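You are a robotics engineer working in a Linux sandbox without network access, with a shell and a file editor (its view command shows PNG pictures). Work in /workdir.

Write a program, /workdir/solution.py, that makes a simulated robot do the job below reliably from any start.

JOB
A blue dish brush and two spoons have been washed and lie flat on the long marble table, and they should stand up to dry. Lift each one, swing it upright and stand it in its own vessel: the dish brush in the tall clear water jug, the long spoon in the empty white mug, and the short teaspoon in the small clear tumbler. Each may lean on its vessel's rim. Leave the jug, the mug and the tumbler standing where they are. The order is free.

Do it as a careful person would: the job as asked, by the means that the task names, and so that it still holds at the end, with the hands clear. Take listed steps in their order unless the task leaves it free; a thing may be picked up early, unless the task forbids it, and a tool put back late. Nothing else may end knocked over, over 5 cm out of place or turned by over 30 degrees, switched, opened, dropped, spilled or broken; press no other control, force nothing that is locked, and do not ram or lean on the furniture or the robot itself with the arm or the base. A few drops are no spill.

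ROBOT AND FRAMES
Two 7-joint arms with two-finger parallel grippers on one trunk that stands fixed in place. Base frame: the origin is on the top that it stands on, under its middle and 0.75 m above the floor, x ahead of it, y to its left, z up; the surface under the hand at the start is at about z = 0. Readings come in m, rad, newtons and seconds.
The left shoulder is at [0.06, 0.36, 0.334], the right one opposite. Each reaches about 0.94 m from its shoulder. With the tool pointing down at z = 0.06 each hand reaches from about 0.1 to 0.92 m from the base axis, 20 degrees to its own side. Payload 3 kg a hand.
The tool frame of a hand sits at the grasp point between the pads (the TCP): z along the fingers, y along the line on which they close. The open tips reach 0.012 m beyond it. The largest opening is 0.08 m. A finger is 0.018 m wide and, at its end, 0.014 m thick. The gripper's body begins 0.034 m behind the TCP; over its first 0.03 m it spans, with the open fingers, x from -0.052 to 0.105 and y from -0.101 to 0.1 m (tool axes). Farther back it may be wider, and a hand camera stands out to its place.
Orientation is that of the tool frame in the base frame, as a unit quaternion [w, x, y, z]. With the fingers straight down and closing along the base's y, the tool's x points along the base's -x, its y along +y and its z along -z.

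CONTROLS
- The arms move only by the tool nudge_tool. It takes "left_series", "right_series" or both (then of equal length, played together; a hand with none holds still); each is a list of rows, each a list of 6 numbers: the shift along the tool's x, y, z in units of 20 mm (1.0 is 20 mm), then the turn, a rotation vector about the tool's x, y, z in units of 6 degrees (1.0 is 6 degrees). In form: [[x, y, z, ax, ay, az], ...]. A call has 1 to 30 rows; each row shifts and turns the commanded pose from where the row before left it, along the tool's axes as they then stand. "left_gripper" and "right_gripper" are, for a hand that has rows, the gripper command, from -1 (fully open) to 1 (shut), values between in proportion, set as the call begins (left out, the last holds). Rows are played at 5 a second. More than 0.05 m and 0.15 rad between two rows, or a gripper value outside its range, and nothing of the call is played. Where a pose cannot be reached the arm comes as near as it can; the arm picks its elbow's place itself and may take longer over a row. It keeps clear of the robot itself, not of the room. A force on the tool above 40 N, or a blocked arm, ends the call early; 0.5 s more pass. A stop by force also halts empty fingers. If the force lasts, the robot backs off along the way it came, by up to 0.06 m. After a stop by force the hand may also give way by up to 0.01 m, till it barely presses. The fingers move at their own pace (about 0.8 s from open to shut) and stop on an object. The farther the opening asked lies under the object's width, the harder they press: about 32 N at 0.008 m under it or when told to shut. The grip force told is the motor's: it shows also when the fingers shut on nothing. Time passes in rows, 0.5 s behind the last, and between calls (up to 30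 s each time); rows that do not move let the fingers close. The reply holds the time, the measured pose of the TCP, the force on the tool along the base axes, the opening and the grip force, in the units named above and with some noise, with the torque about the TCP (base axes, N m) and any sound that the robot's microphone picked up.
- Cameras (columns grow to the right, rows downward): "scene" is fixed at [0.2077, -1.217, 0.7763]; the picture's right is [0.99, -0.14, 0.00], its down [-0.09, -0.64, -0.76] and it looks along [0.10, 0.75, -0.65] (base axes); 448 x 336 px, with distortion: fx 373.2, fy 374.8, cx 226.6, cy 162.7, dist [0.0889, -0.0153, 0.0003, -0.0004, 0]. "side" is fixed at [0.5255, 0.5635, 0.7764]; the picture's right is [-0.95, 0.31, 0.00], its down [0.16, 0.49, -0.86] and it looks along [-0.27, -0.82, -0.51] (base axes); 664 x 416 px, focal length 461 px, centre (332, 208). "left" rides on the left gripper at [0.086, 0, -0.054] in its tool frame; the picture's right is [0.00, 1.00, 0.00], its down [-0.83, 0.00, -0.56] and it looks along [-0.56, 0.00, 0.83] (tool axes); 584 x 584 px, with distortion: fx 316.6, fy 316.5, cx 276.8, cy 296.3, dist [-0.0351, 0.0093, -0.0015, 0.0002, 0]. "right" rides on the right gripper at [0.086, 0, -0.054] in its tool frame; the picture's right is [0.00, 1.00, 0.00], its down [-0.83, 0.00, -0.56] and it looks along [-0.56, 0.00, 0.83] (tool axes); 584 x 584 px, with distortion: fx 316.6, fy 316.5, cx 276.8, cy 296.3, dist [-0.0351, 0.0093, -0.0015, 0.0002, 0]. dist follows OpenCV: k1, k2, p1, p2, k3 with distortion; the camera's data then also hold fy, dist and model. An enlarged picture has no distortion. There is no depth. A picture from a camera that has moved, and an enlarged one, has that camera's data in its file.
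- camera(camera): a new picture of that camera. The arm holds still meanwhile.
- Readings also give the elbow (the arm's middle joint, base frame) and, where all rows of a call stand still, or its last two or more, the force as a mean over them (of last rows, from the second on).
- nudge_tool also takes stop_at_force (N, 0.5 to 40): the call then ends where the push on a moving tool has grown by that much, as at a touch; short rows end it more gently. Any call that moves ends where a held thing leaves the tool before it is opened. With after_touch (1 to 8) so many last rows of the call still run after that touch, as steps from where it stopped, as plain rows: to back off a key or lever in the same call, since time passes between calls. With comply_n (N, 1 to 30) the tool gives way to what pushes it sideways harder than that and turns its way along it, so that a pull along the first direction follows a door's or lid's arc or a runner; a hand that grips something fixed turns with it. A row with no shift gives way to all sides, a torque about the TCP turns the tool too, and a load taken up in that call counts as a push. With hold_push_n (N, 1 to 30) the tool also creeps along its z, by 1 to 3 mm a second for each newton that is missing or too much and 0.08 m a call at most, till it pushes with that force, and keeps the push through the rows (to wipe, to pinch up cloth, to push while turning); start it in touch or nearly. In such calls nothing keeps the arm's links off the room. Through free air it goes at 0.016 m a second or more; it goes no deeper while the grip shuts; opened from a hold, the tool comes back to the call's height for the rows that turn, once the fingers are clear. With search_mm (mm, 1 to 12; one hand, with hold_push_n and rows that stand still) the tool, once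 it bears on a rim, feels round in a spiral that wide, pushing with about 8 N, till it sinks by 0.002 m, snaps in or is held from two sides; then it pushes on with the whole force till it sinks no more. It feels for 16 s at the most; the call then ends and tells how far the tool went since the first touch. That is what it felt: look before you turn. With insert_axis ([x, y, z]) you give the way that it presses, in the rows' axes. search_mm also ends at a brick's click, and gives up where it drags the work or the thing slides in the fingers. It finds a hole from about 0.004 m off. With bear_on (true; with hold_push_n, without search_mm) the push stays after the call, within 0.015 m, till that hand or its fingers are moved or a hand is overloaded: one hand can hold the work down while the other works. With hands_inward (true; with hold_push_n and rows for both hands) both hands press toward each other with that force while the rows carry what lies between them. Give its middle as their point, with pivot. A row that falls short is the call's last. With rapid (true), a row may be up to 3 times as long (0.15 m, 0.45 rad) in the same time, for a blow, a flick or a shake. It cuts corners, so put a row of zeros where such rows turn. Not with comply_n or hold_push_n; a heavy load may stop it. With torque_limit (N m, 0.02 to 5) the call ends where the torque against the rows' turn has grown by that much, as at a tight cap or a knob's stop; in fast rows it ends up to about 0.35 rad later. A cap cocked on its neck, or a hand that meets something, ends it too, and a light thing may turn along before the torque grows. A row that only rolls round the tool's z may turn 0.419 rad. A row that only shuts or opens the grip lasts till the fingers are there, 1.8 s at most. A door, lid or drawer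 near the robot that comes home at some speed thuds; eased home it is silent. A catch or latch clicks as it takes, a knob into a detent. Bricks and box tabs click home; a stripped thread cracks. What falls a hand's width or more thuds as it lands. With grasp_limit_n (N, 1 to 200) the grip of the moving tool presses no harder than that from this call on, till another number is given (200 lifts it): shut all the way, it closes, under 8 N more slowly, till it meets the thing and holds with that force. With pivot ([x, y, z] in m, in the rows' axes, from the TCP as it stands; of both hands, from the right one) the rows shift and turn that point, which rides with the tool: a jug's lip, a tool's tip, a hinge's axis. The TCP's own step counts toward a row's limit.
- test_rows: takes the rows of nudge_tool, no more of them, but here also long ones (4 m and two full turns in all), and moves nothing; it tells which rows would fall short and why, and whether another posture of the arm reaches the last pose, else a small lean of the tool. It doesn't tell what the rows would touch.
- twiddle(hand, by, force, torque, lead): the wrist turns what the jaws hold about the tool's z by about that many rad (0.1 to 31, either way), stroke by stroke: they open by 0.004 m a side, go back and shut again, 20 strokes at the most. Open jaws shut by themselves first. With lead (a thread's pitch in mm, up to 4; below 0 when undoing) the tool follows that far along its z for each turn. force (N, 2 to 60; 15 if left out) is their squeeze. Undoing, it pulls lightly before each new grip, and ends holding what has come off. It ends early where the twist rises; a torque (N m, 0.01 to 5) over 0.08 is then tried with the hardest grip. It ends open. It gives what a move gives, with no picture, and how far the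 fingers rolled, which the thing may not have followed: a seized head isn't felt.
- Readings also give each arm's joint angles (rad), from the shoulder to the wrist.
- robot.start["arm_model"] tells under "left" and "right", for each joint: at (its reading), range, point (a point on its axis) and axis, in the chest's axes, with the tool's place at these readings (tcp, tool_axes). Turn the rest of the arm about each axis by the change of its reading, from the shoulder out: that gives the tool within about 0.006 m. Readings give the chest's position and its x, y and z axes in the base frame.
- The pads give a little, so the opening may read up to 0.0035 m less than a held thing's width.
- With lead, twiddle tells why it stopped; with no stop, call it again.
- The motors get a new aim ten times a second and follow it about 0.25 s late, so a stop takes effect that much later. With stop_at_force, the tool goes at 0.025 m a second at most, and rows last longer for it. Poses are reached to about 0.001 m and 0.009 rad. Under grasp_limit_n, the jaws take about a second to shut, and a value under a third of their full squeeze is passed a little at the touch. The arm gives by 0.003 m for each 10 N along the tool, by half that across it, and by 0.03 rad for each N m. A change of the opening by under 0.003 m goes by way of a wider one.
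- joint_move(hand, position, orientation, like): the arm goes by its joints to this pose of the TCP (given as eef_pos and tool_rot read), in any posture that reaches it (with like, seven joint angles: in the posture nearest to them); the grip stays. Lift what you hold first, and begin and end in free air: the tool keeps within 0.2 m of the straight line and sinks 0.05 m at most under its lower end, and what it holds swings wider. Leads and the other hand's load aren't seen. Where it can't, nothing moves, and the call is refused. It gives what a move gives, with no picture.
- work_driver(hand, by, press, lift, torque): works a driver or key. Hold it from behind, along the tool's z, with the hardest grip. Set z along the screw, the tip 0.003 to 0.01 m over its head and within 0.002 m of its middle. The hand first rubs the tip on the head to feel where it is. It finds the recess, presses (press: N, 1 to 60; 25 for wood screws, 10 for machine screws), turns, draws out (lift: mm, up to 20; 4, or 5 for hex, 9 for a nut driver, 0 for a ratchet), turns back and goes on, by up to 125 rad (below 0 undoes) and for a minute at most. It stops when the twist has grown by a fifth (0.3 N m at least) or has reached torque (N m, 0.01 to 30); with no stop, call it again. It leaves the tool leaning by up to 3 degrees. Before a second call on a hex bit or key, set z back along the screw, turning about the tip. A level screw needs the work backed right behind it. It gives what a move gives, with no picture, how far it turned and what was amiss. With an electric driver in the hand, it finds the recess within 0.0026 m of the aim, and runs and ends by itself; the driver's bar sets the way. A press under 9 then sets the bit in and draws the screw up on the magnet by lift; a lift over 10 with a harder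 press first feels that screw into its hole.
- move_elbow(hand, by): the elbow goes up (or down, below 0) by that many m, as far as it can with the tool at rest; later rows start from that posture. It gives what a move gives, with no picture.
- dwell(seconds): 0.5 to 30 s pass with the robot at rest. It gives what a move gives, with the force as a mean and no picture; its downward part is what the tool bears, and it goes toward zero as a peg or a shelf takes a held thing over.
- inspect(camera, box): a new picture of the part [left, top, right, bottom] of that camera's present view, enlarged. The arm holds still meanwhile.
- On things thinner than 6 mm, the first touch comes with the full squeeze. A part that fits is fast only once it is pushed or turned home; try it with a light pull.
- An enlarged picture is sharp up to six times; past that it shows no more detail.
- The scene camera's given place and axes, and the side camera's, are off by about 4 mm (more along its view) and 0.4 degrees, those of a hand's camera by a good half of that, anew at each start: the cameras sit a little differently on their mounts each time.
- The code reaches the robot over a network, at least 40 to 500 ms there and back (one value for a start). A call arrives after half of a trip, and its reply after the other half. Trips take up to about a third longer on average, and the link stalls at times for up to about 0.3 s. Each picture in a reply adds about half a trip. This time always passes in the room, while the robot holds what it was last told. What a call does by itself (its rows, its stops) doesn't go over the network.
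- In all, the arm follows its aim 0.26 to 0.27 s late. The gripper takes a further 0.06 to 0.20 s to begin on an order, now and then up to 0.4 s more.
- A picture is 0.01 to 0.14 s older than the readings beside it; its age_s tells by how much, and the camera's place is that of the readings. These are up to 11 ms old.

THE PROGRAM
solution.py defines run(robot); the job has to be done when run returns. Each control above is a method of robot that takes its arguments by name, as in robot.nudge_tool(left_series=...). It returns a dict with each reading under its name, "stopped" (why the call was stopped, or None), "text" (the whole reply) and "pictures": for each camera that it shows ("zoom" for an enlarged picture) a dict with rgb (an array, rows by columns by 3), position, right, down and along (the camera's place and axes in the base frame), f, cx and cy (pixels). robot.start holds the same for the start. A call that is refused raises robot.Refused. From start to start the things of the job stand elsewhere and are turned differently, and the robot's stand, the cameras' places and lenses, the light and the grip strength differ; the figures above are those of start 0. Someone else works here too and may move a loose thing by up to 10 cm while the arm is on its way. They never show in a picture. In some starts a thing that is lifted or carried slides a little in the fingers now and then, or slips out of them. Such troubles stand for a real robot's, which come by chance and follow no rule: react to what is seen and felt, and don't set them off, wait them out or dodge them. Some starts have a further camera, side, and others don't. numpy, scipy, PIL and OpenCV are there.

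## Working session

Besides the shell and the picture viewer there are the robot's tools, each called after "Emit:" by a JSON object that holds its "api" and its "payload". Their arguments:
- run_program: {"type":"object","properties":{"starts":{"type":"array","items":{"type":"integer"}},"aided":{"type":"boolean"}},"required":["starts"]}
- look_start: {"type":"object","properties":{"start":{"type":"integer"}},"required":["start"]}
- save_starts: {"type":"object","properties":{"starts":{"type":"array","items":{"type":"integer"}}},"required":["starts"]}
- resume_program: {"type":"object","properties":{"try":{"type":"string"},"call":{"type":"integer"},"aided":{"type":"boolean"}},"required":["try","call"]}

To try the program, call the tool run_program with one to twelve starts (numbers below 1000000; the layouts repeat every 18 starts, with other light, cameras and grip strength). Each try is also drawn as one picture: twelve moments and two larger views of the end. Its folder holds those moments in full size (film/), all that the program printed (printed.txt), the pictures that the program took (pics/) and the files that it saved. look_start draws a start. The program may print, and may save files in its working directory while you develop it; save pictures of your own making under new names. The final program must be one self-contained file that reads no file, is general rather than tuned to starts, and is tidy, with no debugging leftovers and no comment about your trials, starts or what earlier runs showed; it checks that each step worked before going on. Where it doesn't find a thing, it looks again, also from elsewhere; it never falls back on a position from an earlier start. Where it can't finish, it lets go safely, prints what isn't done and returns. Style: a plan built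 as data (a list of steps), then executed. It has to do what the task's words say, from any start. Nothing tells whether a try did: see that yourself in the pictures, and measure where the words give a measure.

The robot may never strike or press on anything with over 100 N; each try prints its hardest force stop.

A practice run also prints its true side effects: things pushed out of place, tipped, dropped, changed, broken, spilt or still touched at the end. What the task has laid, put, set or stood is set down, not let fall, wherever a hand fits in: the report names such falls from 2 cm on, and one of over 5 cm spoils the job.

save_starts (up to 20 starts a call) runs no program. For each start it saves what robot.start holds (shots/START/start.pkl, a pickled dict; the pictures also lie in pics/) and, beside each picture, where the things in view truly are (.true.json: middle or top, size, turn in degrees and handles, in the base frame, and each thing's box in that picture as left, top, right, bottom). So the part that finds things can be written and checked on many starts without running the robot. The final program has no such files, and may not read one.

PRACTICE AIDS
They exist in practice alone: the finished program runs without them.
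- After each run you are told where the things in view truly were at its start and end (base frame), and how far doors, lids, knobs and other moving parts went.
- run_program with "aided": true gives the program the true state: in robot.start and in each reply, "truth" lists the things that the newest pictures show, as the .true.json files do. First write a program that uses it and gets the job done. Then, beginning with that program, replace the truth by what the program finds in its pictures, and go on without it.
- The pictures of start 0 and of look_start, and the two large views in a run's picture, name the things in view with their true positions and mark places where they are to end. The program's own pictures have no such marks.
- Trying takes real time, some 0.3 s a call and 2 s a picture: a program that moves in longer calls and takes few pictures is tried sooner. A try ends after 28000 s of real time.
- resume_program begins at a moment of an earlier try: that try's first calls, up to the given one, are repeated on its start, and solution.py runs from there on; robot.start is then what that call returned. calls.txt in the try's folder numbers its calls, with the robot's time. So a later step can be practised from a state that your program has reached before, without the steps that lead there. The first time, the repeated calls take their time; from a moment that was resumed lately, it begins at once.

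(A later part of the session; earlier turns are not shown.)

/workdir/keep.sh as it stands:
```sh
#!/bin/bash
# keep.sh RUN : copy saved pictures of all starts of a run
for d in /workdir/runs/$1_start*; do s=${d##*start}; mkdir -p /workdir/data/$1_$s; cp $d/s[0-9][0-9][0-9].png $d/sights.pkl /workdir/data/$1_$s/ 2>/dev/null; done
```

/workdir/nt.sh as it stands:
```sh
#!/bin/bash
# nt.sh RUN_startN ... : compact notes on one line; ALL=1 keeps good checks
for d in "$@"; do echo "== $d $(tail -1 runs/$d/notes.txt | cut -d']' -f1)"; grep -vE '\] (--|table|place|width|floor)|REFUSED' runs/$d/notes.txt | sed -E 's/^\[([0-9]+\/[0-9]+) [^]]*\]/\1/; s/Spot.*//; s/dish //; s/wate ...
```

Emit:
{"api": "run_program", "payload": {"starts": [200,218,146,164,182,207,117,163], "aided": true}}

```text
start 200: the program ran to its end; ended at 374 s after 258 calls; force stops 0; side effects: none; picture: runs/035_start200/film.png
truly, at the start (base frame, m): dish brush middle [-0.19, 0.306, 0.02], turned 94.0 degrees; water jug middle [-0.296, 0.542, 0.105], turned 179.0 degrees; spoon middle [-0.021, 0.158, 0.009], turned 48.0 degrees; mug middle [-0.342, 0.391, 0.048], turned 8.0 degrees; teaspoon middle [-0.066, 0.366, 0.007], turned 129.0 degrees; tumbler middle [-0.467, 0.185, 0.046], turned -173.0 degrees
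truly, at the end (base frame, m): dish brush middle [-0.19, 0.306, 0.02], turned 94.0 degrees; water jug middle [-0.296, 0.542, 0.105], turned 179.0 degrees; spoon middle [-0.021, 0.158, 0.009], turned 48.0 degrees; mug middle [-0.342, 0.391, 0.048], turned 8.0 degrees; teaspoon middle [-0.023, 0.556, 0.007], turned -52.0 degrees; tumbler middle [-0.467, 0.185, 0.046], turned -173.0 degrees

start 218: the program ran to its end; ended at 147 s after 81 calls; force stops 0; side effects: none; picture: runs/035_start218/film.png
truly, at the start (base frame, m): dish brush middle [-0.19, 0.306, 0.02], turned 94.0 degrees; water jug middle [-0.296, 0.542, 0.105], turned 179.0 degrees; spoon middle [-0.021, 0.158, 0.009], turned 48.0 degrees; mug middle [-0.342, 0.391, 0.048], turned 8.0 degrees; teaspoon middle [-0.066, 0.366, 0.007], turned 129.0 degrees; tumbler middle [-0.467, 0.185, 0.046], turned -174.0 degrees
truly, at the end (base frame, m): dish brush middle [-0.19, 0.306, 0.02], turned 94.0 degrees; water jug middle [-0.296, 0.542, 0.105], turned 179.0 degrees; spoon middle [-0.021, 0.158, 0.009], turned 48.0 degrees; mug middle [-0.342, 0.391, 0.048], turned 8.0 degrees; teaspoon middle [-0.083, 0.272, 0.007], turned 126.0 degrees; tumbler middle [-0.467, 0.185, 0.046], turned -174.0 degrees

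start 146: the program ran to its end; ended at 416 s after 224 calls; force stops 0; side effects: none; picture: runs/035_start146/film.png
truly, at the start (base frame, m): dish brush middle [-0.19, 0.306, 0.02], turned 94.0 degrees; water jug middle [-0.296, 0.542, 0.105], turned 179.0 degrees; spoon middle [-0.021, 0.158, 0.009], turned 48.0 degrees; mug middle [-0.342, 0.391, 0.048], turned 8.0 degrees; teaspoon middle [-0.066, 0.366, 0.007], turned 129.0 degrees; tumbler middle [-0.467, 0.185, 0.046], turned -173.0 degrees
truly, at the end (base frame, m): dish brush middle [-0.19, 0.306, 0.02], turned 94.0 degrees; water jug middle [-0.296, 0.542, 0.105], turned 179.0 degrees; spoon middle [-0.021, 0.158, 0.009], turned 48.0 degrees; mug middle [-0.342, 0.391, 0.048], turned 8.0 degrees; teaspoon middle [-0.125, 0.536, 0.007], turned -134.0 degrees; tumbler middle [-0.467, 0.185, 0.046], turned -173.0 degrees

start 164: the program ran to its end; ended at 380 s after 227 calls; force stops 0; side effects: none; picture: runs/035_start164/film.png
truly, at the start (base frame, m): dish brush middle [-0.19, 0.306, 0.02], turned 94.0 degrees; water jug middle [-0.296, 0.542, 0.105], turned 179.0 degrees; spoon middle [-0.021, 0.158, 0.009], turned 48.0 degrees; mug middle [-0.342, 0.391, 0.048], turned 8.0 degrees; teaspoon middle [-0.066, 0.366, 0.007], turned 129.0 degrees; tumbler middle [-0.467, 0.185, 0.046], turned -174.0 degrees
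truly, at the end (base frame, m): dish brush middle [-0.142, 0.334, 0.02], turned 93.0 degrees; water jug middle [-0.296, 0.542, 0.105], turned 179.0 degrees; spoon middle [-0.021, 0.158, 0.009], turned 48.0 degrees; mug middle [-0.342, 0.391, 0.048], turned 8.0 degrees; teaspoon middle [-0.014, 0.547, 0.007], turned -135.0 degrees; tumbler middle [-0.467, 0.185, 0.046], turned -174.0 degrees

start 182: the program ran to its end; ended at 423 s after 216 calls; force stops 0; side effects: none; picture: runs/035_start182/film.png
truly, at the start (base frame, m): dish brush middle [-0.19, 0.306, 0.02], turned 94.0 degrees; water jug middle [-0.296, 0.542, 0.105], turned 179.0 degrees; spoon middle [-0.021, 0.158, 0.009], turned 48.0 degrees; mug middle [-0.342, 0.391, 0.048], turned 8.0 degrees; teaspoon middle [-0.066, 0.366, 0.007], turned 129.0 degrees; tumbler middle [-0.467, 0.185, 0.046], turned -173.0 degrees
truly, at the end (base frame, m): dish brush middle [-0.19, 0.306, 0.02], turned 94.0 degrees; water jug middle [-0.296, 0.542, 0.105], turned 179.0 degrees; spoon middle [-0.021, 0.158, 0.009], turned 48.0 degrees; mug middle [-0.342, 0.391, 0.048], turned 8.0 degrees; teaspoon middle [-0.094, 0.535, 0.007], turned -120.0 degrees; tumbler middle [-0.467, 0.185, 0.046], turned -173.0 degrees

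start 207: the program ran to its end; ended at 189 s after 113 calls; force stops 0; side effects: none; picture: runs/035_start207/film.png
truly, at the start (base frame, m): dish brush middle [-0.132, 0.705, 0.02], turned 21.0 degrees; water jug middle [-0.535, 0.703, 0.105], turned -15.0 degrees; spoon middle [-0.005, 0.185, 0.009], turned 33.0 degrees; mug middle [-0.586, 0.548, 0.048], turned 94.0 degrees; teaspoon middle [-0.044, 0.425, 0.007], turned 77.0 degrees; tumbler middle [-0.28, 0.503, 0.046], turned 178.0 degrees
truly, at the end (base frame, m): dish brush middle [-0.204, 0.673, 0.02], turned 21.0 degrees; water jug middle [-0.535, 0.703, 0.105], turned -15.0 degrees; spoon middle [-0.005, 0.185, 0.009], turned 33.0 degrees; mug middle [-0.586, 0.548, 0.048], turned 94.0 degrees; teaspoon middle [-0.153, 0.471, 0.007], turned 71.0 degrees; tumbler middle [-0.28, 0.503, 0.046], turned 178.0 degrees; bamboo lid middle [-0.36, 0.15, 0.085], turned 87.0 degrees; tissue middle [-0.357, 0.15, 0.068]; tissue box middle [-0.36, 0.15, 0.041], turned 87.0 degrees

start 117: the program ran to its end; ended at 187 s after 116 calls; force stops 0; side effects: none; picture: runs/035_start117/film.png
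truly, at the start (base frame, m): dish brush middle [-0.132, 0.705, 0.02], turned 21.0 degrees; water jug middle [-0.535, 0.703, 0.105], turned -15.0 degrees; spoon middle [-0.005, 0.185, 0.009], turned 33.0 degrees; mug middle [-0.586, 0.548, 0.048], turned 94.0 degrees; teaspoon middle [-0.044, 0.425, 0.007], turned 77.0 degrees; tumbler middle [-0.28, 0.503, 0.046], turned 178.0 degrees
truly, at the end (base frame, m): dish brush middle [-0.132, 0.705, 0.02], turned 21.0 degrees; water jug middle [-0.535, 0.703, 0.105], turned -15.0 degrees; spoon middle [-0.005, 0.185, 0.009], turned 33.0 degrees; mug middle [-0.586, 0.548, 0.048], turned 94.0 degrees; teaspoon middle [-0.108, 0.543, 0.007], turned -124.0 degrees; tumbler middle [-0.28, 0.503, 0.046], turned 178.0 degrees; bamboo lid middle [-0.36, 0.15, 0.085], turned 87.0 degrees; tissue middle [-0.357, 0.15, 0.068]; tissue box middle [-0.36, 0.15, 0.041], turned 87.0 degrees

start 163: the program ran to its end; ended at 391 s after 243 calls; force stops 0; side effects: none; picture: runs/035_start163/film.png
truly, at the start (base frame, m): dish brush middle [0.141, -0.559, 0.02], turned -116.0 degrees; water jug middle [0.588, -0.756, 0.105], turned -164.0 degrees; spoon middle [0.085, -0.131, 0.009], turned 163.0 degrees; mug middle [0.611, -0.503, 0.048], turned -41.0 degrees; teaspoon middle [0.054, -0.277, 0.007], turned -176.0 degrees; tumbler middle [0.431, -0.384, 0.046], turned 12.0 degrees; bamboo lid middle [0.41, -0.2, 0.085], turned -93.0 degrees; tissue middle [0.407, -0.2, 0.068]; bamboo lid middle [0.585, -0.13, 0.085], turned -88.0 degrees
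truly, at the end (base frame, m): dish brush middle [0.141, -0.559, 0.02], turned -116.0 degrees; water jug middle [0.588, -0.756, 0.105], turned -164.0 degrees; spoon middle [0.008, -0.134, 0.009], turned 166.0 degrees; mug middle [0.611, -0.503, 0.048], turned -41.0 degrees; teaspoon middle [-0.015, -0.208, 0.007], turned -138.0 degrees; tumbler middle [0.431, -0.384, 0.046], turned 12.0 degrees; microfibre cloth middle [0.293, 0.045, 0.007]; bamboo lid middle [0.41, -0.2, 0.085], turned -93.0 degrees; tissue middle [0.407, -0.2, 0.068]; tissue box middle [0.41, -0.2, 0.041], turned -93.0 degrees
```

```bash
cd /workdir; ./keep.sh 035; for s in 200 218 146 164 182 207 117 163; do echo "== $s"; W=100 N=70 ./nt.sh 035_start$s; echo; done
```

```text
== 200
== 035_start200 [257/56 358s 693M
5/4 guess tsp .85 .32 e 423 52 47 lie 180/0|9/6 close tsp True .34 1.18 e 438 47 -131|15/7 guess tsp .41 .56 e -54 475 -51|22/8 guess tsp .68 .84 e -87 498 143|32/10 close tsp True .09 1.28 e -86 492 143|37/11 guess tsp .71 .35 e -448 428 -28|54/13 close tsp True .51 1.5 e -449 425 -25|58/14 guess tsp .41 .62 e 155 523 134|66/15 guess tsp .40 .62 e 155 523 134|66/15 !! the tsp is not to be found|73/16 guess tsp .81 .40 e -308 435 -113|78/18 close tsp True .46 1.35 e -305 429 -113|83/19 guess tsp .56 1.28 e -338 440 -112|86/20 guess tsp .52 1.07 e 289 407 133|92/22 close tsp True .60 1.5 e 319 415 139|96/24 close tsp True .55 1.31 e 326 413 138|108/25 guess tsp .54 1.47 e -330 452 62|119/27 close tsp True .26 1.46 e -336 455 63|129/30 close tsp True .70 .82 e 5 1 -8|129/30 drag left tsp 8.35 [-0.14   .42   .04] [-0.17 -0.86 -0.47 ] [0.06 .14 .   ]|139/31 doubt mug .21 .92|140/32 recheck tsp True .67 .68 e -2 1 -0|143/34 recheck tsp True .74 .69 e -1 -2 1|147/34 touch -0.00|148/34 dragged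 [ .04  .10 -0.   ] in row 27 the force on the tool changed by as much as was asked|155/36 close mug False .90 1.06 e 3 -1|160/37 guess tsp .79 .28 e 410 318 21|166/39 close tsp True .59 1.08 e 460 334 -58|170/41 close tsp True .74 1.25 e 445 366 -49|174/42 guess tsp .57 1.12 e -5 -0 -3|183/45 close tsp True .76 .95 e 0 -6 -1|183/45 shift left tsp (3.77, .07, -0.87, -1.0, -0.41) skim |196/47 recheck tsp True .88 .72 e 3 -0 -3|200/48 recheck tsp False .78 .67 e 4 -1 -2|205/48 !! the left hand did not get through: it fell short|206/48 shift left tsp (3.77, .07, -0.87, -1.0, .41) skim |228/50 recheck tsp True .76 1.21 e 1 3 0|232/51 recheck tsp False .77 1.05 e 0 6 3|239/53 recheck tsp True .76 1.11 e -3 6 6|239/53 shift left tsp (1.24, .05, .78, 1.0, .0) skim |247/54 recheck tsp False 1.01 1.5 e -0 -0 2|251/55 recheck tsp False .90 1.26 e 1 1 1|257/56 recheck tsp False .74 1.5 e -4 -0 3|257/56 READY|

== 218
== 035_start218 [79/18 138s 707M
9/4 guess tsp .66 .28 e 1 9 -6|13/6 close tsp True .79 .82 e 1 3 -1|13/6 drag left tsp 9.02 [-0.13  .39  .05] [ .06 -0.85 -0.51] [0.06 .14 .   ]|27/8 recheck tsp True .32 .50 e -1 0 0|27/8 !! the tsp is not where it was|36/9 guess tsp .91 .37 e 377 36 32|41/11 close tsp True .00 1.21 e 378 31 31|56/14 close tsp True .66 .82 e -1 1 -1|56/14 drag left tsp 8.25 [-0.14  .40  .04] [-0.11 -0.88 -0.44] [0.06 .14 .   ]|61/14 TEST left hand would fall short: row 6 (row 6: the arm would meet the robot's body; short by .|61/14 !! the left hand cannot follow its way|62/14 drag left tsp 9.05 [-0.14  .41   .04] [-0.15 -0.86 -0.48] [0.06 .14 .   ]|68/14 TEST left hand would fall short: row 6 (row 6: the arm would meet the robot's body; short by .|68/14 !! the left hand cannot follow its way|69/14 drag left tsp 8.82 [-0.06   .44  .02] [ .47 -0.73 -0.48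] [0.   .16 .  ]|76/16 recheck tsp True .68 .77 e 1 1 -1|79/18 recheck tsp True .25 .41 e 95 -62 131|79/18 !! the tsp is not where it was|

== 146
== 035_start146 [224/54 379s 908M
6/4 guess tsp .72 .35 e -337 432 -105|11/6 close tsp True .48 1.17 e -339 430 -105|15/7 guess tsp .68 .66 e 286 404 128|23/9 close tsp True .70 1.21 e 281 429 135|27/11 close tsp True .35 1.21 e 280 429 136|32/12 guess tsp .48 .45 e -105 -231 134|36/13 guess tsp .63 1.02 e 26 -96 -117|40/15 close tsp True .45 .48 e 17 -72 71|46/16 guess tsp .41 .80 e -440 33 136|49/17 guess tsp .50 .43 e -562 129 137|60/19 close tsp True .43 1.41 e -563 122 142|60/19 !! the tsp is not to be found|72/20 guess tsp .80 .36 e -122 525 137 lie 180/0|76/22 close tsp True .26 1.12 e -117 527 135 lie 180/0|87/25 close tsp True .65 .85 e 3 -2 1|87/25 drag left tsp 7.39 [-0.06  .44  .02] [ .46 -0.73 -0.49] [0.   .16 .  ]|96/27 recheck tsp True .92 .78 e 1 -0 -1|99/29 recheck tsp True .81 .72 e 2 0 -1|102/29 touch -0.0|103/29 dragged [-0.00  .01 -0.   ] in row 5 the force on the tool changed by as much as was asked|108/30 guess tsp .75 .34 e 387 -1 11|113/32 close tsp True .35 1.44 e 420 -23 -142|122/35 close tsp True .54 .69 e 1 -1 -1|122/35 drag left tsp 7.37 [-0.05  .45  .02] [ .45 -0.73 -0.50] [0.   .16 .  ]|135/37 recheck tsp True .65 .74 e 1 -3 1|138/39 recheck tsp True .64 .67 e 1 -2 1|142/39 touch -0.00|144/39 dragged [ .    .16 -0.  ] None|151/41 close tsp False 1.00 1.32 e 1 -1 -2|151/41 drag left tsp 3.32 [-0.05  .52  .02] [ .26 -0.75 -0.60] [0.   .08 .  ]|161/42 recheck tsp False .82 1.5 e 0 -2 -3|163/43 recheck tsp False .67 1.5 e 0 0 -1|167/43 touch -0.00|168/43 dragged [ .    .08 -0.  ] None|172/44 guess tsp .70 .81 e 10 -1 -2|175/46 close tsp True .75 1.22 e 5 -2 -1|175/46 shift left tsp (1.7, .06, .34, -1.0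, .20) skim |183/47 recheck tsp False .79 1.5 e 4 0 -1|187/48 recheck tsp False .53 1.18 e 2 -0 -2|193/49 recheck tsp False .73 1.5 e -1 1 -0|193/49 !! the tsp is not where it was|203/51 close tsp False 1.06 1.12 e 2 0 1|203/51 shift left tsp (0.45, .06, .17, -1.0, .0) skim |214/52 recheck tsp False .65 1.5 e -1 -1 1|218/53 recheck tsp False .43 1.5 e -1 -2 -0|224/54 recheck tsp False .78 1.5 e 2 -1 1|224/54 READY|

== 164
== 035_start164 [227/56 365s 706M
9/4 guess tsp .68 .44 e 296 390 127|16/6 close tsp True .53 1.26 e 282 427 135|19/8 close tsp True .49 1.5 e 282 429 138|26/9 guess tsp .96 .45 e 0 -10 8|32/11 close tsp True .67 .59 e -0 -4 0|32/11 drag left tsp 8.52 [-0.14  .41  .04] [-0.14 -0.84 -0.51] [0.06 .14 .   ]|41/11 TEST left hand would fall short: row 6, 7 (row 6: the arm would meet the robot's body; short b|41/11 !! the left hand cannot follow its way|42/11 drag left tsp 8.98 [-0.14   .41  .04] [-0.14  -0.88 -0.44] [0.06 .14 .   ]|49/13 recheck tsp True .66 .73 e -1 2 -1|52/15 recheck tsp True .71 .69 e -2 1 1|56/15 touch -0.00|58/15 dragged [ .06  .14 -0.   ] None|62/16 guess tsp .55 .35 e 260 356 80|65/17 guess tsp .57 1.45 e -1 7 -3|69/18 guess tsp .59 2.08 e -68 206 149|73/20 close tsp True .39 1.17 e -61 207 154|86/21 guess tsp .96 .33 e -428 535 60|96/23 close tsp True .94 .72 e -460 548 73|99/25 close tsp True .50 1.09 e -459 541 71|104/26 guess tsp .64 1.80 e -458 544 69|110/28 close tsp True .30 .87 e -462 546 73|114/29 guess tsp .59 .57 e 110 605 146|121/31 close tsp True .48 1.31 e 114 596 -37|121/31 !! the tsp is not to be found|127/32 guess tsp .58 .70 e -66 214 155|130/33 guess tsp .60 .90 e -79 221 155|133/34 guess tsp .67 1.66 e -69 212 154|140/36 close tsp True .44 1.45 e -68 206 151|152/37 guess tsp .69 .47 e -545 125 144|157/39 close tsp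 True .52 1.5 e -542 121 147|161/41 close tsp True .29 1.17 e -539 128 145|166/42 guess tsp .77 .47 e -439 277 -94|171/44 close tsp True -0.01 .28 e -443 276 -93|175/45 guess tsp .96 .50 e -448 492 -104|181/47 close tsp True .48 1.26 e -448 495 -108|181/47 !! the tsp is not to be found|187/48 guess tsp .64 .71 e -3 8 -3|191/50 close tsp True .74 1.17 e -2 3 -1|191/50 shift left tsp (0.77, .07, -0.17, 1.0, .0) skim |201/51 recheck tsp False .61 1.37 e 0 -1 -1|205/52 recheck tsp False .49 1.37 e 2 -1 0|211/53 recheck tsp False .70 1.5 e 3 -2 0|211/53 shift left tsp (0.37, .05, .17, 1.0, .0) skim |217/54 recheck tsp False .66 1.5 e 2 -2 1|221/55 recheck tsp False .73 1.5 e 1 -0 0|227/56 recheck tsp False .71 1.5 e 1 -0 -2|227/56 READY|

== 182
== 035_start182 [216/47 351s 701M
7/4 guess tsp .69 .61 e 436 112 24|13/6 close tsp True .01 1.49 e 437 111 21|17/7 guess tsp .71 .44 e 3 13 -15|23/9 close tsp True .77 .74 e -0 5 -7|23/9 drag left tsp 7.84 [-0.05  .44  .02] [ .46 -0.74 -0.47] [0.   .16 .  ]|33/11 recheck tsp True .83 .77 e -2 2 -0|36/13 recheck tsp True .78 .72 e -3 3 -0|39/13 touch .00|41/13 dragged [0.   .16 .  ] None|49/16 close tsp True .82 .62 e -0 1 -1|49/16 drag left tsp 8.09 [-0.14  .41  .04] [-0.17 -0.87 -0.44] [0.06 .14 .   ]|57/18 recheck tsp True .88 .78 e -1 2 -0|60/20 recheck tsp True .84 .69 e -1 2 0|64/20 touch -0.00|65/20 dragged [ .     .00 -0.   ] in row 3 the force on the tool changed by as much as was asked|74/21 guess tsp .76 .27 e 5 -8 10|78/23 close tsp True .76 .56 e 4 -10 11|78/23 drag left tsp 7.55 [-0.05  .45  .02] [ .48  -0.72 -0.49] [0.   .16 .  ]|89/25 recheck tsp True .9 .70 e -3 -0 2|92/27 recheck tsp True .86 .61 e -3 4 -3|95/27 touch -0.00|97/27 dragged [ .    .16 -0.  ] None|108/30 close tsp True .97 1.13 e 1 6 -1|108/30 shift left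 tsp (2.52, .07, -0.0, -1.0, .41) skim |122/31 recheck tsp False .73 1.26 e 0 -0 -1|126/32 recheck tsp False .61 1.03 e -3 1 -2|132/33 recheck tsp False .65 1.34 e -3 -0 2|132/33 !! the tsp is not where it was|146/36 close tsp True .92 1.29 e -1 2 1|146/36 shift left tsp (0.45, .06, .17, 1.0, .0) skim |157/37 recheck tsp False .66 1.5 e 2 1 2|161/38 recheck tsp False .75 1.5 e 6 0 0|167/39 recheck tsp False .71 1.5 e 5 1 1|167/39 shift left tsp (1.7, .06, .34, -1.0, .20) skim |176/40 recheck tsp False .62 1.5 e 0 0 -1|180/41 recheck tsp False .44 1.24 e 0 -1 0|186/42 recheck tsp False .69 1.5 e -0 -1 1|186/42 !! the tsp is not where it was|197/44 close tsp False 1.03 1.17 e 0 2 -2|197/44 shift left tsp (0.37, .05, .17, -1.0, .0) skim |206/45 recheck tsp False .69 1.5 e 4 -0 -1|210/46 recheck tsp False .61 1.5 e 2 -0 1|216/47 recheck tsp False .82 1.5 e 1 -3 1|216/47 READY|

== 207
== 035_start207 [103/20 170s 693M
6/4 guess tsp .62 .54 e -446 300 6|10/6 close tsp True .49 1.38 e -441 303 9|14/7 guess tsp .89 .48 e -481 78 -62|19/9 close tsp True .56 1.31 e -488 105 117|23/11 close tsp True .34 1.14 e -487 105 119|31/14 close tsp True .79 .94 e -1 0 -0|31/14 drag left tsp 3.62 [0.01 .50 .03] [ .46  -0.69 -0.55] [-0.11  .04  .   ]|38/16 recheck tsp True .79 .90 e 1 -3 2|41/18 recheck tsp True .76 .8 e -1 1 -0|44/18 touch -0.00|45/18 dragged [-0.11  .04 -0.   ] None|53/20 close tsp False 1.07 1.16 e 2 1 2|53/20 shift left tsp (2.45, .06, .17, 1.0, .41) skim |64/20 TEST left hand would fall short: row 6 (row 6: the arm would meet the robot's body; short by .|64/20 !! the left hand cannot follow its way|65/20 shift left tsp (2.64, .07, -0.78, -1.0, -0.20) skim |75/20 TEST left hand would fall short: row 1, 2 (row 1: the arm would meet the robot's body; short b|75/20 !! the left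 hand did not get through: it found no way|76/20 shift left tsp (2.64, .07, -0.78, -1.0, -0.20) skim |98/20 TEST left hand would fall short: row 2 (row 2: the arm would meet the robot's body; short by .|98/20 !! the left hand did not get through: it found no way|99/20 shift left tsp (1.64, .07, -0.78, -1.0, .0) skim |103/20 TEST left hand would fall short: row 6 (row 6: the arm would meet the robot's body; short by |103/20 !! the left hand did not get through: it found no way|

== 117
== 035_start117 [116/30 187s 872M
10/6 close tsp True .66 .71 e 2 -1 1|10/6 drag left tsp 4.04 [0.00 .50 .03] [ .58 -0.59 -0.55 ] [-0.11  .04  .   ]|16/8 recheck tsp True .83 .90 e 3 -3 2|19/10 recheck tsp True .66 .85 e 1 -2 0|22/10 touch -0.00|23/10 dragged [-0.11  .04 -0.   ] None|27/11 guess tsp .61 .59 e 1 -1 -0|34/14 close tsp True .77 1.5 e 3 -2 -1|34/14 drag left tsp 3.76 [-0.03  .51  .02] [ .43 -0.68 -0.58] [-0.07  .03  .   ]|41/15 recheck tsp False .74 1.5 e 5 1 -4|43/16 recheck tsp False .95 1.00 e 3 -4 2|47/16 touch -0.00|48/16 dragged [-0.07  .03 -0.   ] None|56/19 close tsp True .91 1.25 e 2 -2 0|56/19 shift left tsp (2.45, .06, .17, 1.0, .41) skim |68/21 recheck tsp True .81 1.26 e 2 0 1|72/22 recheck tsp False .66 1.29 e 3 3 1|78/23 recheck tsp False .77 1.5 e 0 1 -1|78/23 !! the tsp is not where it was|87/25 close tsp False .97 1.48 e 1 1 -1|87/25 shift left tsp (0.62, .05, .34, -1.0, .0) skim |95/26 recheck tsp False .99 1.5 e 3 -3 1|99/27 recheck tsp False .53 1.5 e 8 -2 1|105/28 doubt tumbler .21 1.02|105/28 recheck tsp False .91 1.5 e 0 -2 1|116/30 close tumbler False .98 1.16 e -3 -2|116/30 READY|

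== 163
== 035_start163 [242/62 378s 1149M
6/4 guess tsp .89 .35 e -268 -234 -171|10/6 close tsp True .39 1.26 e -269 -233 -170|25/9 close tsp True .77 .54 e 3 4 0|25/9 drag right tsp 7.30 [ .16 -0.28  .01] [-0.24  -0.81 -0.52] [0.02 .02 .   ]|32/11 recheck tsp True .69 .69 e 0 0 -1|35/13 recheck tsp True .64 .59 e -2 -1 -2|39/13 touch .00|40/13 dragged [0.02 .02 .   ] None|48/16 close tsp True .77 .95 e -0 1 -1|48/16 drag left tsp 7.05 [ .16 -0.29  .01] [-0.34 -0.75 -0.55] [0.01 .03 .   ]|63/18 recheck tsp True .74 .64 e 2 -1 -1|66/20 recheck tsp True .72 .69 e 2 -0 -0|68/20 touch .00|69/20 dragged [0.01 .03 .   ] None|75/21 guess tsp .91 .45 e -266 -234 -170|79/23 close tsp True .42 1.28 e -263 -234 -170|83/24 guess tsp .77 .51 e 6 -304 140|87/26 close tsp True .0 .1 e 42 -309 142|93/27 guess tsp .79 .78 e 8 -307 138|100/29 close tsp True .08 .46 e 2 -280 -143|110/32 close tsp True .64 .64 e 1 -1 -1|110/32 drag right tsp 8.14 [ .16 -0.29   .01] [-0.33 -0.75 -0.56] [0.01 .03 .   ]|125/34 recheck tsp True .62 1.31 e 0 0 -1|128/36 recheck tsp True .63 .69 e 0 0 -0|131/36 touch .0|132/36 dragged [ .01  .03 -0.   ] None|141/39 close tsp True 1.01 1.13 e 0 2 -1|141/39 shift right tsp (4.73, .00, .87, 1.0, .41) skim |154/40 recheck tsp False .98 1.5 e -2 2 0|158/41 recheck tsp False .93 1.5 e -1 2 -0|159/41 !! the fingers shut beside the tsp|164/42 guess tsp .62 .76 e -343 -57 156|168/44 close tsp True .57 1.33 e -336 -59 156|172/46 close tsp True .30 1.49 e -335 -60 160|180/49 close tsp True 1.07 .68 e 0 -0 -2|180/49 drag left tsp 8.85 [ .17 -0.23  .02] [ .17 -0.50 -0.84] [-0.03  .01  .   ]|199/51 recheck tsp True 1.02 .69 e 1 -2 -0|202/53 recheck tsp True .98 .69 e 1 -1 -1|205/53 touch .00|206/53 dragged [-0.03  .01 -0.   ] None|215/56 close tsp True .98 .67 e -1 -3 -3|215/56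 drag left tsp 8.33 [ .05 -0.19  .03] [-0.52 -0.04 -0.85] [-0.05  .05  .   ]|228/60 recheck tsp True .62 .48 e 6 -2 -1|231/60 touch .0|232/60 dragged [-0.05  .05 -0.   ] None|242/62 close tsp False 1.02 1.32 e -2 -2 1|242/62 READY|
```

```bash
cd /workdir && cat src/body.py | sed -n 1,206p | grep -n -i -B1 -A8 "def foot_distance\|^FOOT"; grep -h TEST runs/035_start*/notes.txt runs/033_start*/notes.txt | sed 's/.*fall short: //' | cut -c1-110; python3 rl.py 035_start146 99 104; python3 rl.py 035_start182 36 42;  python3 rl.py 035_start182 61 66; python3 rl.py 035_start200 145 149
```

```text
29-# The drums that make up an arm's foot: x, y on either side, radius, bottom and top.
30:FOOT = np.array([(0.065, 0.3536, 0.087, 0.036, 0.17), (-0.0106, 0.3584, 0.087, 0.036, 0.111)])
31-SWAY = np.array([1, 1.2, 0.9, 1, 0.6, 0.6, 0.35])  # how much each joint moves the arm
32-OTHER = {'left': 'right', 'right': 'left'}
33-
34-
35-def finger_balls(width):
36-    return np.array([ball for side in (-1, 1) for ball in
37-                     beads(7, (0, side * (width / 2 + 0.007), 0.001), (0, side * (width / 2 + 0.015), -0.025), 0.0105, 3)])
38-
--
75-
76:def foot_distance(points):
77-    x, y, z = np.moveaxis(points, -1, 0)
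78-    return np.min([edge_distance(np.hypot(x - middle, np.abs(y) - side) - radius, np.maximum(bottom - z, z - top))
79-                   for middle, side, radius, bottom, top in FOOT], 0)
80-
81-
82-class Space:
83-    """Where one arm, with what it holds, may be. All gaps are in metres beyond the margin that is kept."""
84-
row 6, 7 (row 6: the arm would meet the robot's body; short by 0.021 m and 0.0 rad; another posture of the arm
row 6 (row 6: the arm would meet the robot's body; short by 0.019 m and 0.0 rad; another posture of the arm re
row 1, 2 (row 1: the arm would meet the robot's body; short by 0.008 m and 0.052 rad; another posture of the a
row 2 (row 2: the arm would meet the robot's body; short by 0.015 m and 0.07 rad; another posture of the arm r
row 6 (row 6: the arm would meet the robot's body; short by 0.006 m and 0.07 rad; another posture of the arm r
row 6 (row 6: the arm would meet the robot's body; short by 0.021 m and 0.0 rad; another posture of the arm re
row 6 (row 6: the arm would meet the robot's body; short by 0.021 m and 0.0 rad; another posture of the arm re
row 6 (row 6: the arm would meet the robot's body; short by 0.005 m and 0.0 rad; another posture of the arm re
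row 5, 6, 7 (row 5: the arm would meet the robot's body; short by 0.003 m and 0.0 rad; another posture of the 
row 6, 7 (row 6: the arm would meet the robot's body; short by 0.014 m and 0.0 rad; another posture of the arm
row 5, 6, 7 (row 5: the arm would meet the robot's body; short by 0.005 m and 0.0 rad; another posture of the 
row 5, 6, 7 (row 5: the arm would meet the robot's body; short by 0.005 m and 0.0 rad; another posture of the 
row 6 (row 6: the arm would meet the robot's body; short by 0.01 m and 0.0 rad; another posture of the arm rea
row 4, 13 (row 4: the arm would meet the robot's body; short by 0.022 m and 0.0 rad; another posture of the ar
row 4, 14 (row 4: the arm would meet the robot's body; short by 0.019 m and 0.0 rad; another posture of the ar
row 6, 7 (row 6: the arm would meet the robot's body; short by 0.027 m and 0.0 rad; another posture of the arm
row 15 (row 15: the arm would meet the robot's body; short by 0.015 m and 0.0 rad; another posture of the arm 
99 inspec l 
100 nudge_ l rows 3 g None f None t 177.1 p [-0.061  0.45   0.028] w 0.08 ff 0.0 F [-0.4, 0.1, -0.5] q 
101 nudge_ l rows 2 g None f 3 t 178.5 p [-0.061  0.445  0.024] w 0.08 ff 0.1 F [-0.4, 0.4, -0.8] q 
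102 nudge_ l rows 12 g None f 3 t 180.0 p [-0.061  0.445  0.023] w 0.08 ff 0.0 F [-0.4, 0.4, 0.2] q  STOP stopped in row 3 (left hand): the force on the tool changed by as much
103 nudge_ l rows 30 g None f 15 t 181.9 p [-0.063  0.456  0.023] w 0.08 ff 0.1 F [0.1, 2.3, 10.0] q  STOP stopped in row 5 (left hand): the force on the tool changed by as much
104 nudge_ l rows 11 g None f None t 185.1 p [-0.059  0.605  0.071] w 0.08 ff 0.1 F [-0.5, -0.1, -0.7] q 
36 inspec l 
37 nudge_ l rows 3 g None f None t 70.4 p [-0.06   0.448  0.032] w 0.08 ff 0.0 F [0.4, 0.2, 0.4] q 
38 nudge_ l rows 2 g None f 3 t 71.8 p [-0.06   0.449  0.032] w 0.08 ff 0.1 F [-0.2, -0.5, -0.2] q 
39 nudge_ l rows 1 g None f 3 t 73.1 p [-0.06   0.449  0.032] w 0.08 ff 0.0 F [0.8, -0.2, 0.5] q 
40 nudge_ l rows 30 g None f 15 t 80.1 p [-0.06   0.588  0.035] w 0.08 ff 0.1 F [0.2, 0.3, -0.1] q 
41 nudge_ l rows 4 g None f 15 t 81.9 p [-0.061  0.607  0.035] w 0.08 ff 0.0 F [-0.3, 0.0, -0.3] q 
42 nudge_ l rows 4 g None f None t 84.4 p [-0.061  0.608  0.078] w 0.08 ff 0.0 F [-0.1, -0.5, 0.1] q 
61 nudge_ l rows 3 g None f None t 119.9 p [-0.143  0.416  0.051] w 0.08 ff 0.0 F [-0.3, 0.0, 0.5] q 
62 nudge_ l rows 2 g None f 3 t 121.3 p [-0.145  0.412  0.049] w 0.08 ff 0.0 F [-0.3, -0.2, 0.4] q 
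63 nudge_ l rows 12 g None f 3 t 123.4 p [-0.144  0.412  0.044] w 0.0799 ff 0.1 F [0.0, -0.5, 1.3] q  STOP stopped in row 6 (left hand): the force on the tool changed by as much
64 nudge_ l rows 9 g None f 3 t 125.0 p [-0.145  0.412  0.043] w 0.0799 ff 0.0 F [-0.4, -0.9, 2.0] q  STOP stopped in row 2 (left hand): the force on the tool changed by as much
65 nudge_ l rows 30 g None f 15 t 126.7 p [-0.143  0.412  0.043] w 0.0799 ff 0.0 F [-1.1, 2.2, 4.5] q  STOP stopped in row 3 (left hand): the force on the tool changed by as much
66 nudge_ l rows 13 g None f None t 130.3 p [-0.08   0.557  0.095] w 0.08 ff 0.0 F [0.3, 0.1, -0.1] q 
145 nudge_ l rows 2 g None f 3 t 203.7 p [-0.141  0.413  0.049] w 0.0799 ff 0.1 F [-0.2, 0.2, -0.7] q 
146 nudge_ l rows 12 g None f 3 t 205.3 p [-0.141  0.413  0.044] w 0.0798 ff 0.0 F [-0.1, 0.4, 0.8] q  STOP stopped in row 5 (left hand): the force on the tool changed by as much
147 nudge_ l rows 9 g None f 3 t 206.4 p [-0.141  0.413  0.044] w 0.0797 ff 0.2 F [0.2, 0.6, 1.1] q  STOP stopped in row 3 (left hand): the force on the tool changed by as much
148 nudge_ l rows 30 g None f 15 t 212.4 p [-0.096  0.518  0.043] w 0.0792 ff 0.1 F [-0.5, -0.4, 7.3] q  STOP stopped in row 27 (left hand): the force on the tool changed by as muc
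149 nudge_ l rows 6 g None f None t 214.3 p [-0.079  0.561  0.095] w 0.0798 ff 0.0 F [-0.3, 0.7, -0.2] q 
```

```bash
cd /workdir && sed -n 1,34p src/body.py; sed -n 82,150p src/body.py; python3 rl.py 035_start207 62 76 -q; python3 rl.py 035_start207 96 103 -q; grep REFUSED runs/035_start207/notes.txt | cut -c1-250
```

```text
# ---------------------------------------------------------------- the robot's body and the room
def beads(link, start, end, radius, count=2):
    return [(link, *p, radius) for p in np.linspace(start, end, count)]


# Balls that fill the links and the hand: link, place in its frame, radius.
BALLS = np.array(
    beads(0, (0, -0.03, 0), (0, -0.075, 0), 0.058) + beads(0, (0, -0.04, -0.06), (0, -0.01, -0.11), 0.058)
    + beads(1, (0, 0, 0.03), (0, 0, 0.075), 0.058) + beads(1, (0, -0.06, 0.04), (0, -0.12, 0.005), 0.058)
    + beads(1, (0, -0.17, 0), (0, -0.22, 0), 0.06) + beads(2, (0.01, 0.005, -0.06), (0.05, 0.035, -0.03), 0.056)
    + beads(2, (0.0825, 0.02, 0), (0.0825, 0.06, 0), 0.057) + beads(3, (0, 0, 0.02), (0, 0, 0.06), 0.057)
    + beads(3, (-0.04, 0.03, 0.035), (-0.08, 0.065, 0), 0.057) + beads(4, (0, 0, -0.27), (0, 0.005, -0.22), 0.058)
    + beads(4, (0, 0.04, -0.185), (0, 0.04, -0.185), 0.05, 1) + beads(4, (0, 0.075, -0.145), (0, 0.09, -0.055), 0.036, 4)
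    + beads(4, (0, 0.035, 0), (0, 0.08, 0), 0.054) + beads(5, (0, 0, 0.005), (0.045, 0, 0.005), 0.053)
    + beads(5, (0.088, 0.04, 0), (0.088, -0.012, 0), 0.05) + beads(6, (0, 0, 0.06), (0, 0, 0.085), 0.048)
    + beads(6, (-0.015, -0.04, 0.08), (-0.013, -0.072, 0.086), 0.025)
    + beads(6, (0.015, -0.04, 0.08), (0.013, -0.072, 0.086), 0.025)
    + beads(7, (0, -0.082, -0.052), (0, 0.082, -0.052), 0.022, 9) + beads(7, (0, -0.075, -0.08), (0, 0.075, -0.08), 0.028, 7)
    + beads(7, (0, -0.068, -0.1), (0, 0.068, -0.1), 0.03, 5)
    + beads(7, (-0.035, -0.015, -0.07), (-0.035, 0.015, -0.07), 0.022)
    + beads(7, (-0.035, -0.015, -0.1), (-0.035, 0.015, -0.1), 0.022)
    + beads(7, (0.035, 0, -0.1), (0.07, 0, -0.075), 0.013, 3) + beads(7, (0.089, 0, -0.061), (0.089, 0, -0.061), 0.02, 1))
# Rods (one end, the other, radius): the mast with its foot and head.
MAST = [((0.007, 0, 0), (-0.163, 0, 0.81), 0.019), ((-0.163, 0, 0.81), (-0.163, 0, 1.1), 0.05),
        ((-0.1, 0, 0.088), (0.06, 0, 0.088), 0.03), ((0, 0, -0.1), (0, 0, 0.015), 0.045)]
MAST_LEAN = 0.21
# The drums that make up an arm's foot: x, y on either side, radius, bottom and top.
FOOT = np.array([(0.065, 0.3536, 0.087, 0.036, 0.17), (-0.0106, 0.3584, 0.087, 0.036, 0.111)])
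SWAY = np.array([1, 1.2, 0.9, 1, 0.6, 0.6, 0.35])  # how much each joint moves the arm
OTHER = {'left': 'right', 'right': 'left'}


class Space:
    """Where one arm, with what it holds, may be. All gaps are in metres beyond the margin that is kept."""

    def __init__(self, arm, q, other_q, table, solids, width, load, shunned):
        self.arm, self.q, self.table, self.solids, self.shunned = arm, q, table, solids, shunned
        parts = [BALLS, finger_balls(width)] + ([] if load is None else [np.c_[np.full(len(load), 7), load]])
        self.balls = np.vstack(parts)
        self.link, self.radius = self.balls[:, 0], self.balls[:, 4]
        self.tips = np.arange(len(self.balls)) >= len(BALLS)
        self.load = np.arange(len(self.balls)) >= len(BALLS) + len(parts[1])
        self.other = ball_places(OTHER[arm], other_q, BALLS)[0]

    def fixed_gaps(self, places, which, margin):
        """Gaps of some of the balls to each of the things that stand still."""
        radius, link = self.radius[which], self.link[which]
        near = margin + np.where(link == 7, 0, np.where(link >= 5, 0.008, 0.02))
        low, high = self.table.bounds
        yield (np.minimum(places - low, high - places)[..., :2].min(-1) - np.maximum(near, 0.015) - radius).min(-1)
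        yield (high[2] - places[..., 2] - radius).min(-1)
        yield (places[..., 2] - np.where(self.tips[which], 3 * margin - 0.04, 2 * near - margin - 0.004) - radius).min(-1)
        low, high = places.min((0, 1), initial=9), places.max((0, 1), initial=-9)
        for solid in self.solids:
            close = block_distance((low + high) / 2, solid) < np.linalg.norm(high - low) / 2 + 0.1
            yield (block_distance(places, solid) - near - radius).min(-1) if close else np.ones(len(places))
        for start, end, thick in MAST:
            yield (rod_distance(places, start, end) - thick - near - radius + 0.004 * (link == 7)).min(-1)
        yield (foot_distance(places) - near - radius - np.where(self.tips[which], 0.005, 0.002) + (link < 2)).min(-1)

    def hand_gap(self, rot, pos, margin):
        which = self.link == 7
        return reduce(np.minimum, self.fixed_gaps(self.balls[which, 1:4] @ np.swapaxes(rot, 1, 2) + pos[:, None], which, margin))

    def gaps(self, places, margin):
        """Gaps of the arm, and apart from those of its load, to each thing and to the robot itself."""
        gaps = [gap for which in ((self.link >= 1) & ~self.load, self.load) if which.any() for gap in self.fixed_gaps(places[:, which], which, margin)]
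        for first, second, keep in ((self.link <= 1, self.link >= 5, 0.03), ((self.link >= 2) & (self.link <= 4), self.link == 7, 0.012)):
            apart = cross_distance(places[:, first], places[:, second]) - self.radius[first, None] - self.radius[second]
            gaps.append(apart.min((1, 2)) - keep)
        gaps.append((cross_distance(places, self.other) - self.radius[:, None] - BALLS[:, 4]).min((1, 2)) - 0.035)
        x, y, z = places[:, self.link <= 5].T
        before_mast, own_side = self.table.facing * (x + MAST_LEAN * z), -MIRROR[self.arm][1] * y
        return np.stack([*gaps, np.maximum(before_mast, own_side).min(0) + 0.02], -1)

    def gap(self, q, margin):
        return self.gaps(ball_places(self.arm, q, self.balls), margin).min(-1)

    def crowding(self, q):
        """How much the arm lacks of a wide berth in this posture."""
        return np.nan_to_num(np.maximum(-self.gaps(ball_places(self.arm, q, self.balls), 0.04), 0) ** 2, nan=1).sum()

    def care(self, places, ceiling):
        """What is wished for: a wide berth round the vessels, which may have been moved; a load low and over open table."""
        solids = np.array(self.solids)
        wishes = [(block_distance(places, solid + block((0, 0), 0, 0.09)) - self.radius).min(-1) - 0.02 for solid in solids[solids[:, 4:6].max(1) == 0]]
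        if self.load.any():
            middle, hand = places[:, self.load].mean(1), places[:, self.tips & ~self.load].mean(1)
            wishes += [block_distance(middle * [1, 1, 0], solid) - 0.06 for solid in solids[solids[:, 4:6].min(1) > 0]]
            wishes += [hand[:, 2] - middle[:, 2] + 0.02, ceiling - places[:, self.load, 2].min(1), self.table.inset(middle) - 0.1]
        return np.reshape(wishes, (-1, len(places))).T

    def route(self, start, goal, margin, leeway, rng):
        """Joint-space corners from start to goal, or None. What is asked of the way shrinks toward an end that lacks it."""
        ends = np.array([start, goal])
        at_ends = ball_places(self.arm, ends, self.balls)
        ceiling = at_ends[:, self.load, 2].min(1, initial=1).max() + 0.07

        def gaps(places):
            return np.c_[self.gaps(places, margin), self.care(places, ceiling) + leeway]

62 joint_ l t 114.1 p [-0.139  0.484  0.066] w 0.0317 ff 0.0 F [0.0, 0.5, 0.7] q [-0.34, -0.22, -2.64, 2.78, -2.6, -0.16, -1.75]
63 joint_ l t 115.4 p [-0.154  0.47   0.064] w 0.0317 ff 0.1 F [0.2, -0.4, 0.6] q [-0.3, -0.23, -2.7, 2.75, -2.67, -0.16, -1.78]
64 test_r l rows 30 g None f None 
65 nudge_ l rows 3 g -0.1499999999999999 f None t 117.5 p [-0.154  0.47   0.064] w 0.0457 ff 0.0 F [0.5, -0.1, -0.5] q [-0.3, -0.22, -2.7, 2.75, -2.67, -0.16, -1.78]
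66 nudge_ l rows 3 g 0.19999999999999996 f None t 121.6 p [-0.154  0.47   0.064] w 0.0319 ff 0.1 F [0.3, -0.2, 0.1] q [-0.3, -0.22, -2.7, 2.75, -2.67, -0.16, -1.78]
67 joint_ l t 123.1 p [-0.153  0.49   0.071] w 0.0319 ff 0.1 F [0.5, 0.4, -0.8] q [-0.26, -0.16, -2.6, 2.78, -2.72, -0.11, -1.83]
68 joint_ l t 124.7 p [-0.195  0.586  0.081] w 0.0319 ff 0.0 F [-0.1, -0.1, 0.6] q [-0.22, -0.17, -2.37, 2.71, -2.59, 0.14, -1.9]
69 joint_ l t 126.3 p [-0.203  0.698  0.115] w 0.0319 ff 0.0 F [0.4, 0.1, -0.3] q [-0.16, -0.18, -2.15, 2.64, -2.52, 0.39, -1.9]
70 joint_ l t 128.1 p [-0.265  0.698  0.118] w 0.0319 ff 0.0 F [0.7, -0.3, 0.2] q [-0.31, -0.35, -2.02, 2.62, -2.31, 0.77, -1.44]
71 joint_ l t 129.8 p [-0.316  0.656  0.131] w 0.0319 ff 0.1 F [0.7, 0.1, 0.4] q [-0.46, -0.49, -1.88, 2.61, -2.08, 1.11, -0.98]
72 joint_ l t 131.6 p [-0.342  0.583  0.151] w 0.0319 ff 0.0 F [0.2, 0.0, -0.4] q [-0.64, -0.63, -1.74, 2.59, -1.84, 1.46, -0.55]
73 joint_ l t 133.4 p [-0.333  0.498  0.182] w 0.0319 ff 0.0 F [-0.3, -0.8, -0.7] q [-0.82, -0.78, -1.58, 2.58, -1.62, 1.82, -0.1]
74 joint_ l t 135.0 p [-0.193  0.478  0.12 ] w 0.0319 ff 0.1 F [0.1, 0.3, 0.5] q [-0.76, -1.1, -1.62, 2.82, -1.55, 2.05, 0.26]
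74 joint_move REFUSED it found no way there; nothing moved
75 test_r l rows 4 g None f None 
76 nudge_ l rows 3 g -0.1499999999999999 f None t 137.7 p [-0.193  0.478  0.12 ] w 0.0459 ff 0.0 F [0.1, 0.8, -0.1] q [-0.76, -1.1, -1.62, 2.82, -1.55, 2.05, 0.26]
96 test_r l rows 2 g None f None 
97 nudge_ l rows 1 g None f None t 177.9 p [-0.205  0.519  0.107] w 0.0318 ff 0.1 F [-0.5, -0.4, 1.0] q [2.37, 1.66, 1.37, 2.91, -2.21, 2.52, -0.21]
97 joint_move REFUSED it found no way there; nothing moved
98 test_r l rows 4 g None f None 
99 nudge_ l rows 3 g -0.1499999999999999 f None t 180.5 p [-0.206  0.52   0.108] w 0.0456 ff 0.0 F [-0.4, -0.3, -0.3] q [2.37, 1.66, 1.37, 2.91, -2.21, 2.52, -0.21]
100 nudge_ l rows 3 g 0.19999999999999996 f None t 184.1 p [-0.206  0.52   0.108] w 0.0316 ff 0.1 F [-0.1, -0.4, 0.0] q [2.37, 1.66, 1.37, 2.91, -2.21, 2.52, -0.21]
100 joint_move REFUSED it found no way there; nothing moved
101 test_r l rows 4 g None f None 
102 nudge_ l rows 2 g None f None t 186.6 p [-0.239  0.526  0.134] w 0.0316 ff 0.1 F [0.9, 0.2, -0.1] q [2.37, 1.53, 1.47, 2.88, -2.17, 2.42, -0.34]
102 joint_move REFUSED it found no way there; nothing moved
103 test_r l rows 12 g None f None 
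[74/20 134s 693M] REFUSED joint_move it found no way there; nothing moved
[86/20 153s 693M] REFUSED joint_move it found no way there; nothing moved
[89/20 156s 693M] REFUSED joint_move it found no way there; nothing moved
[91/20 159s 693M] REFUSED joint_move it found no way there; nothing moved
[93/20 160s 693M] REFUSED joint_move it found no way there; nothing moved
[95/20 162s 693M] REFUSED joint_move it found no way there; nothing moved
[97/20 163s 693M] REFUSED joint_move it found no way there; nothing moved
[100/20 169s 693M] REFUSED joint_move it found no way there; nothing moved
[102/20 170s 693M] REFUSED joint_move it found no way there; nothing moved
```

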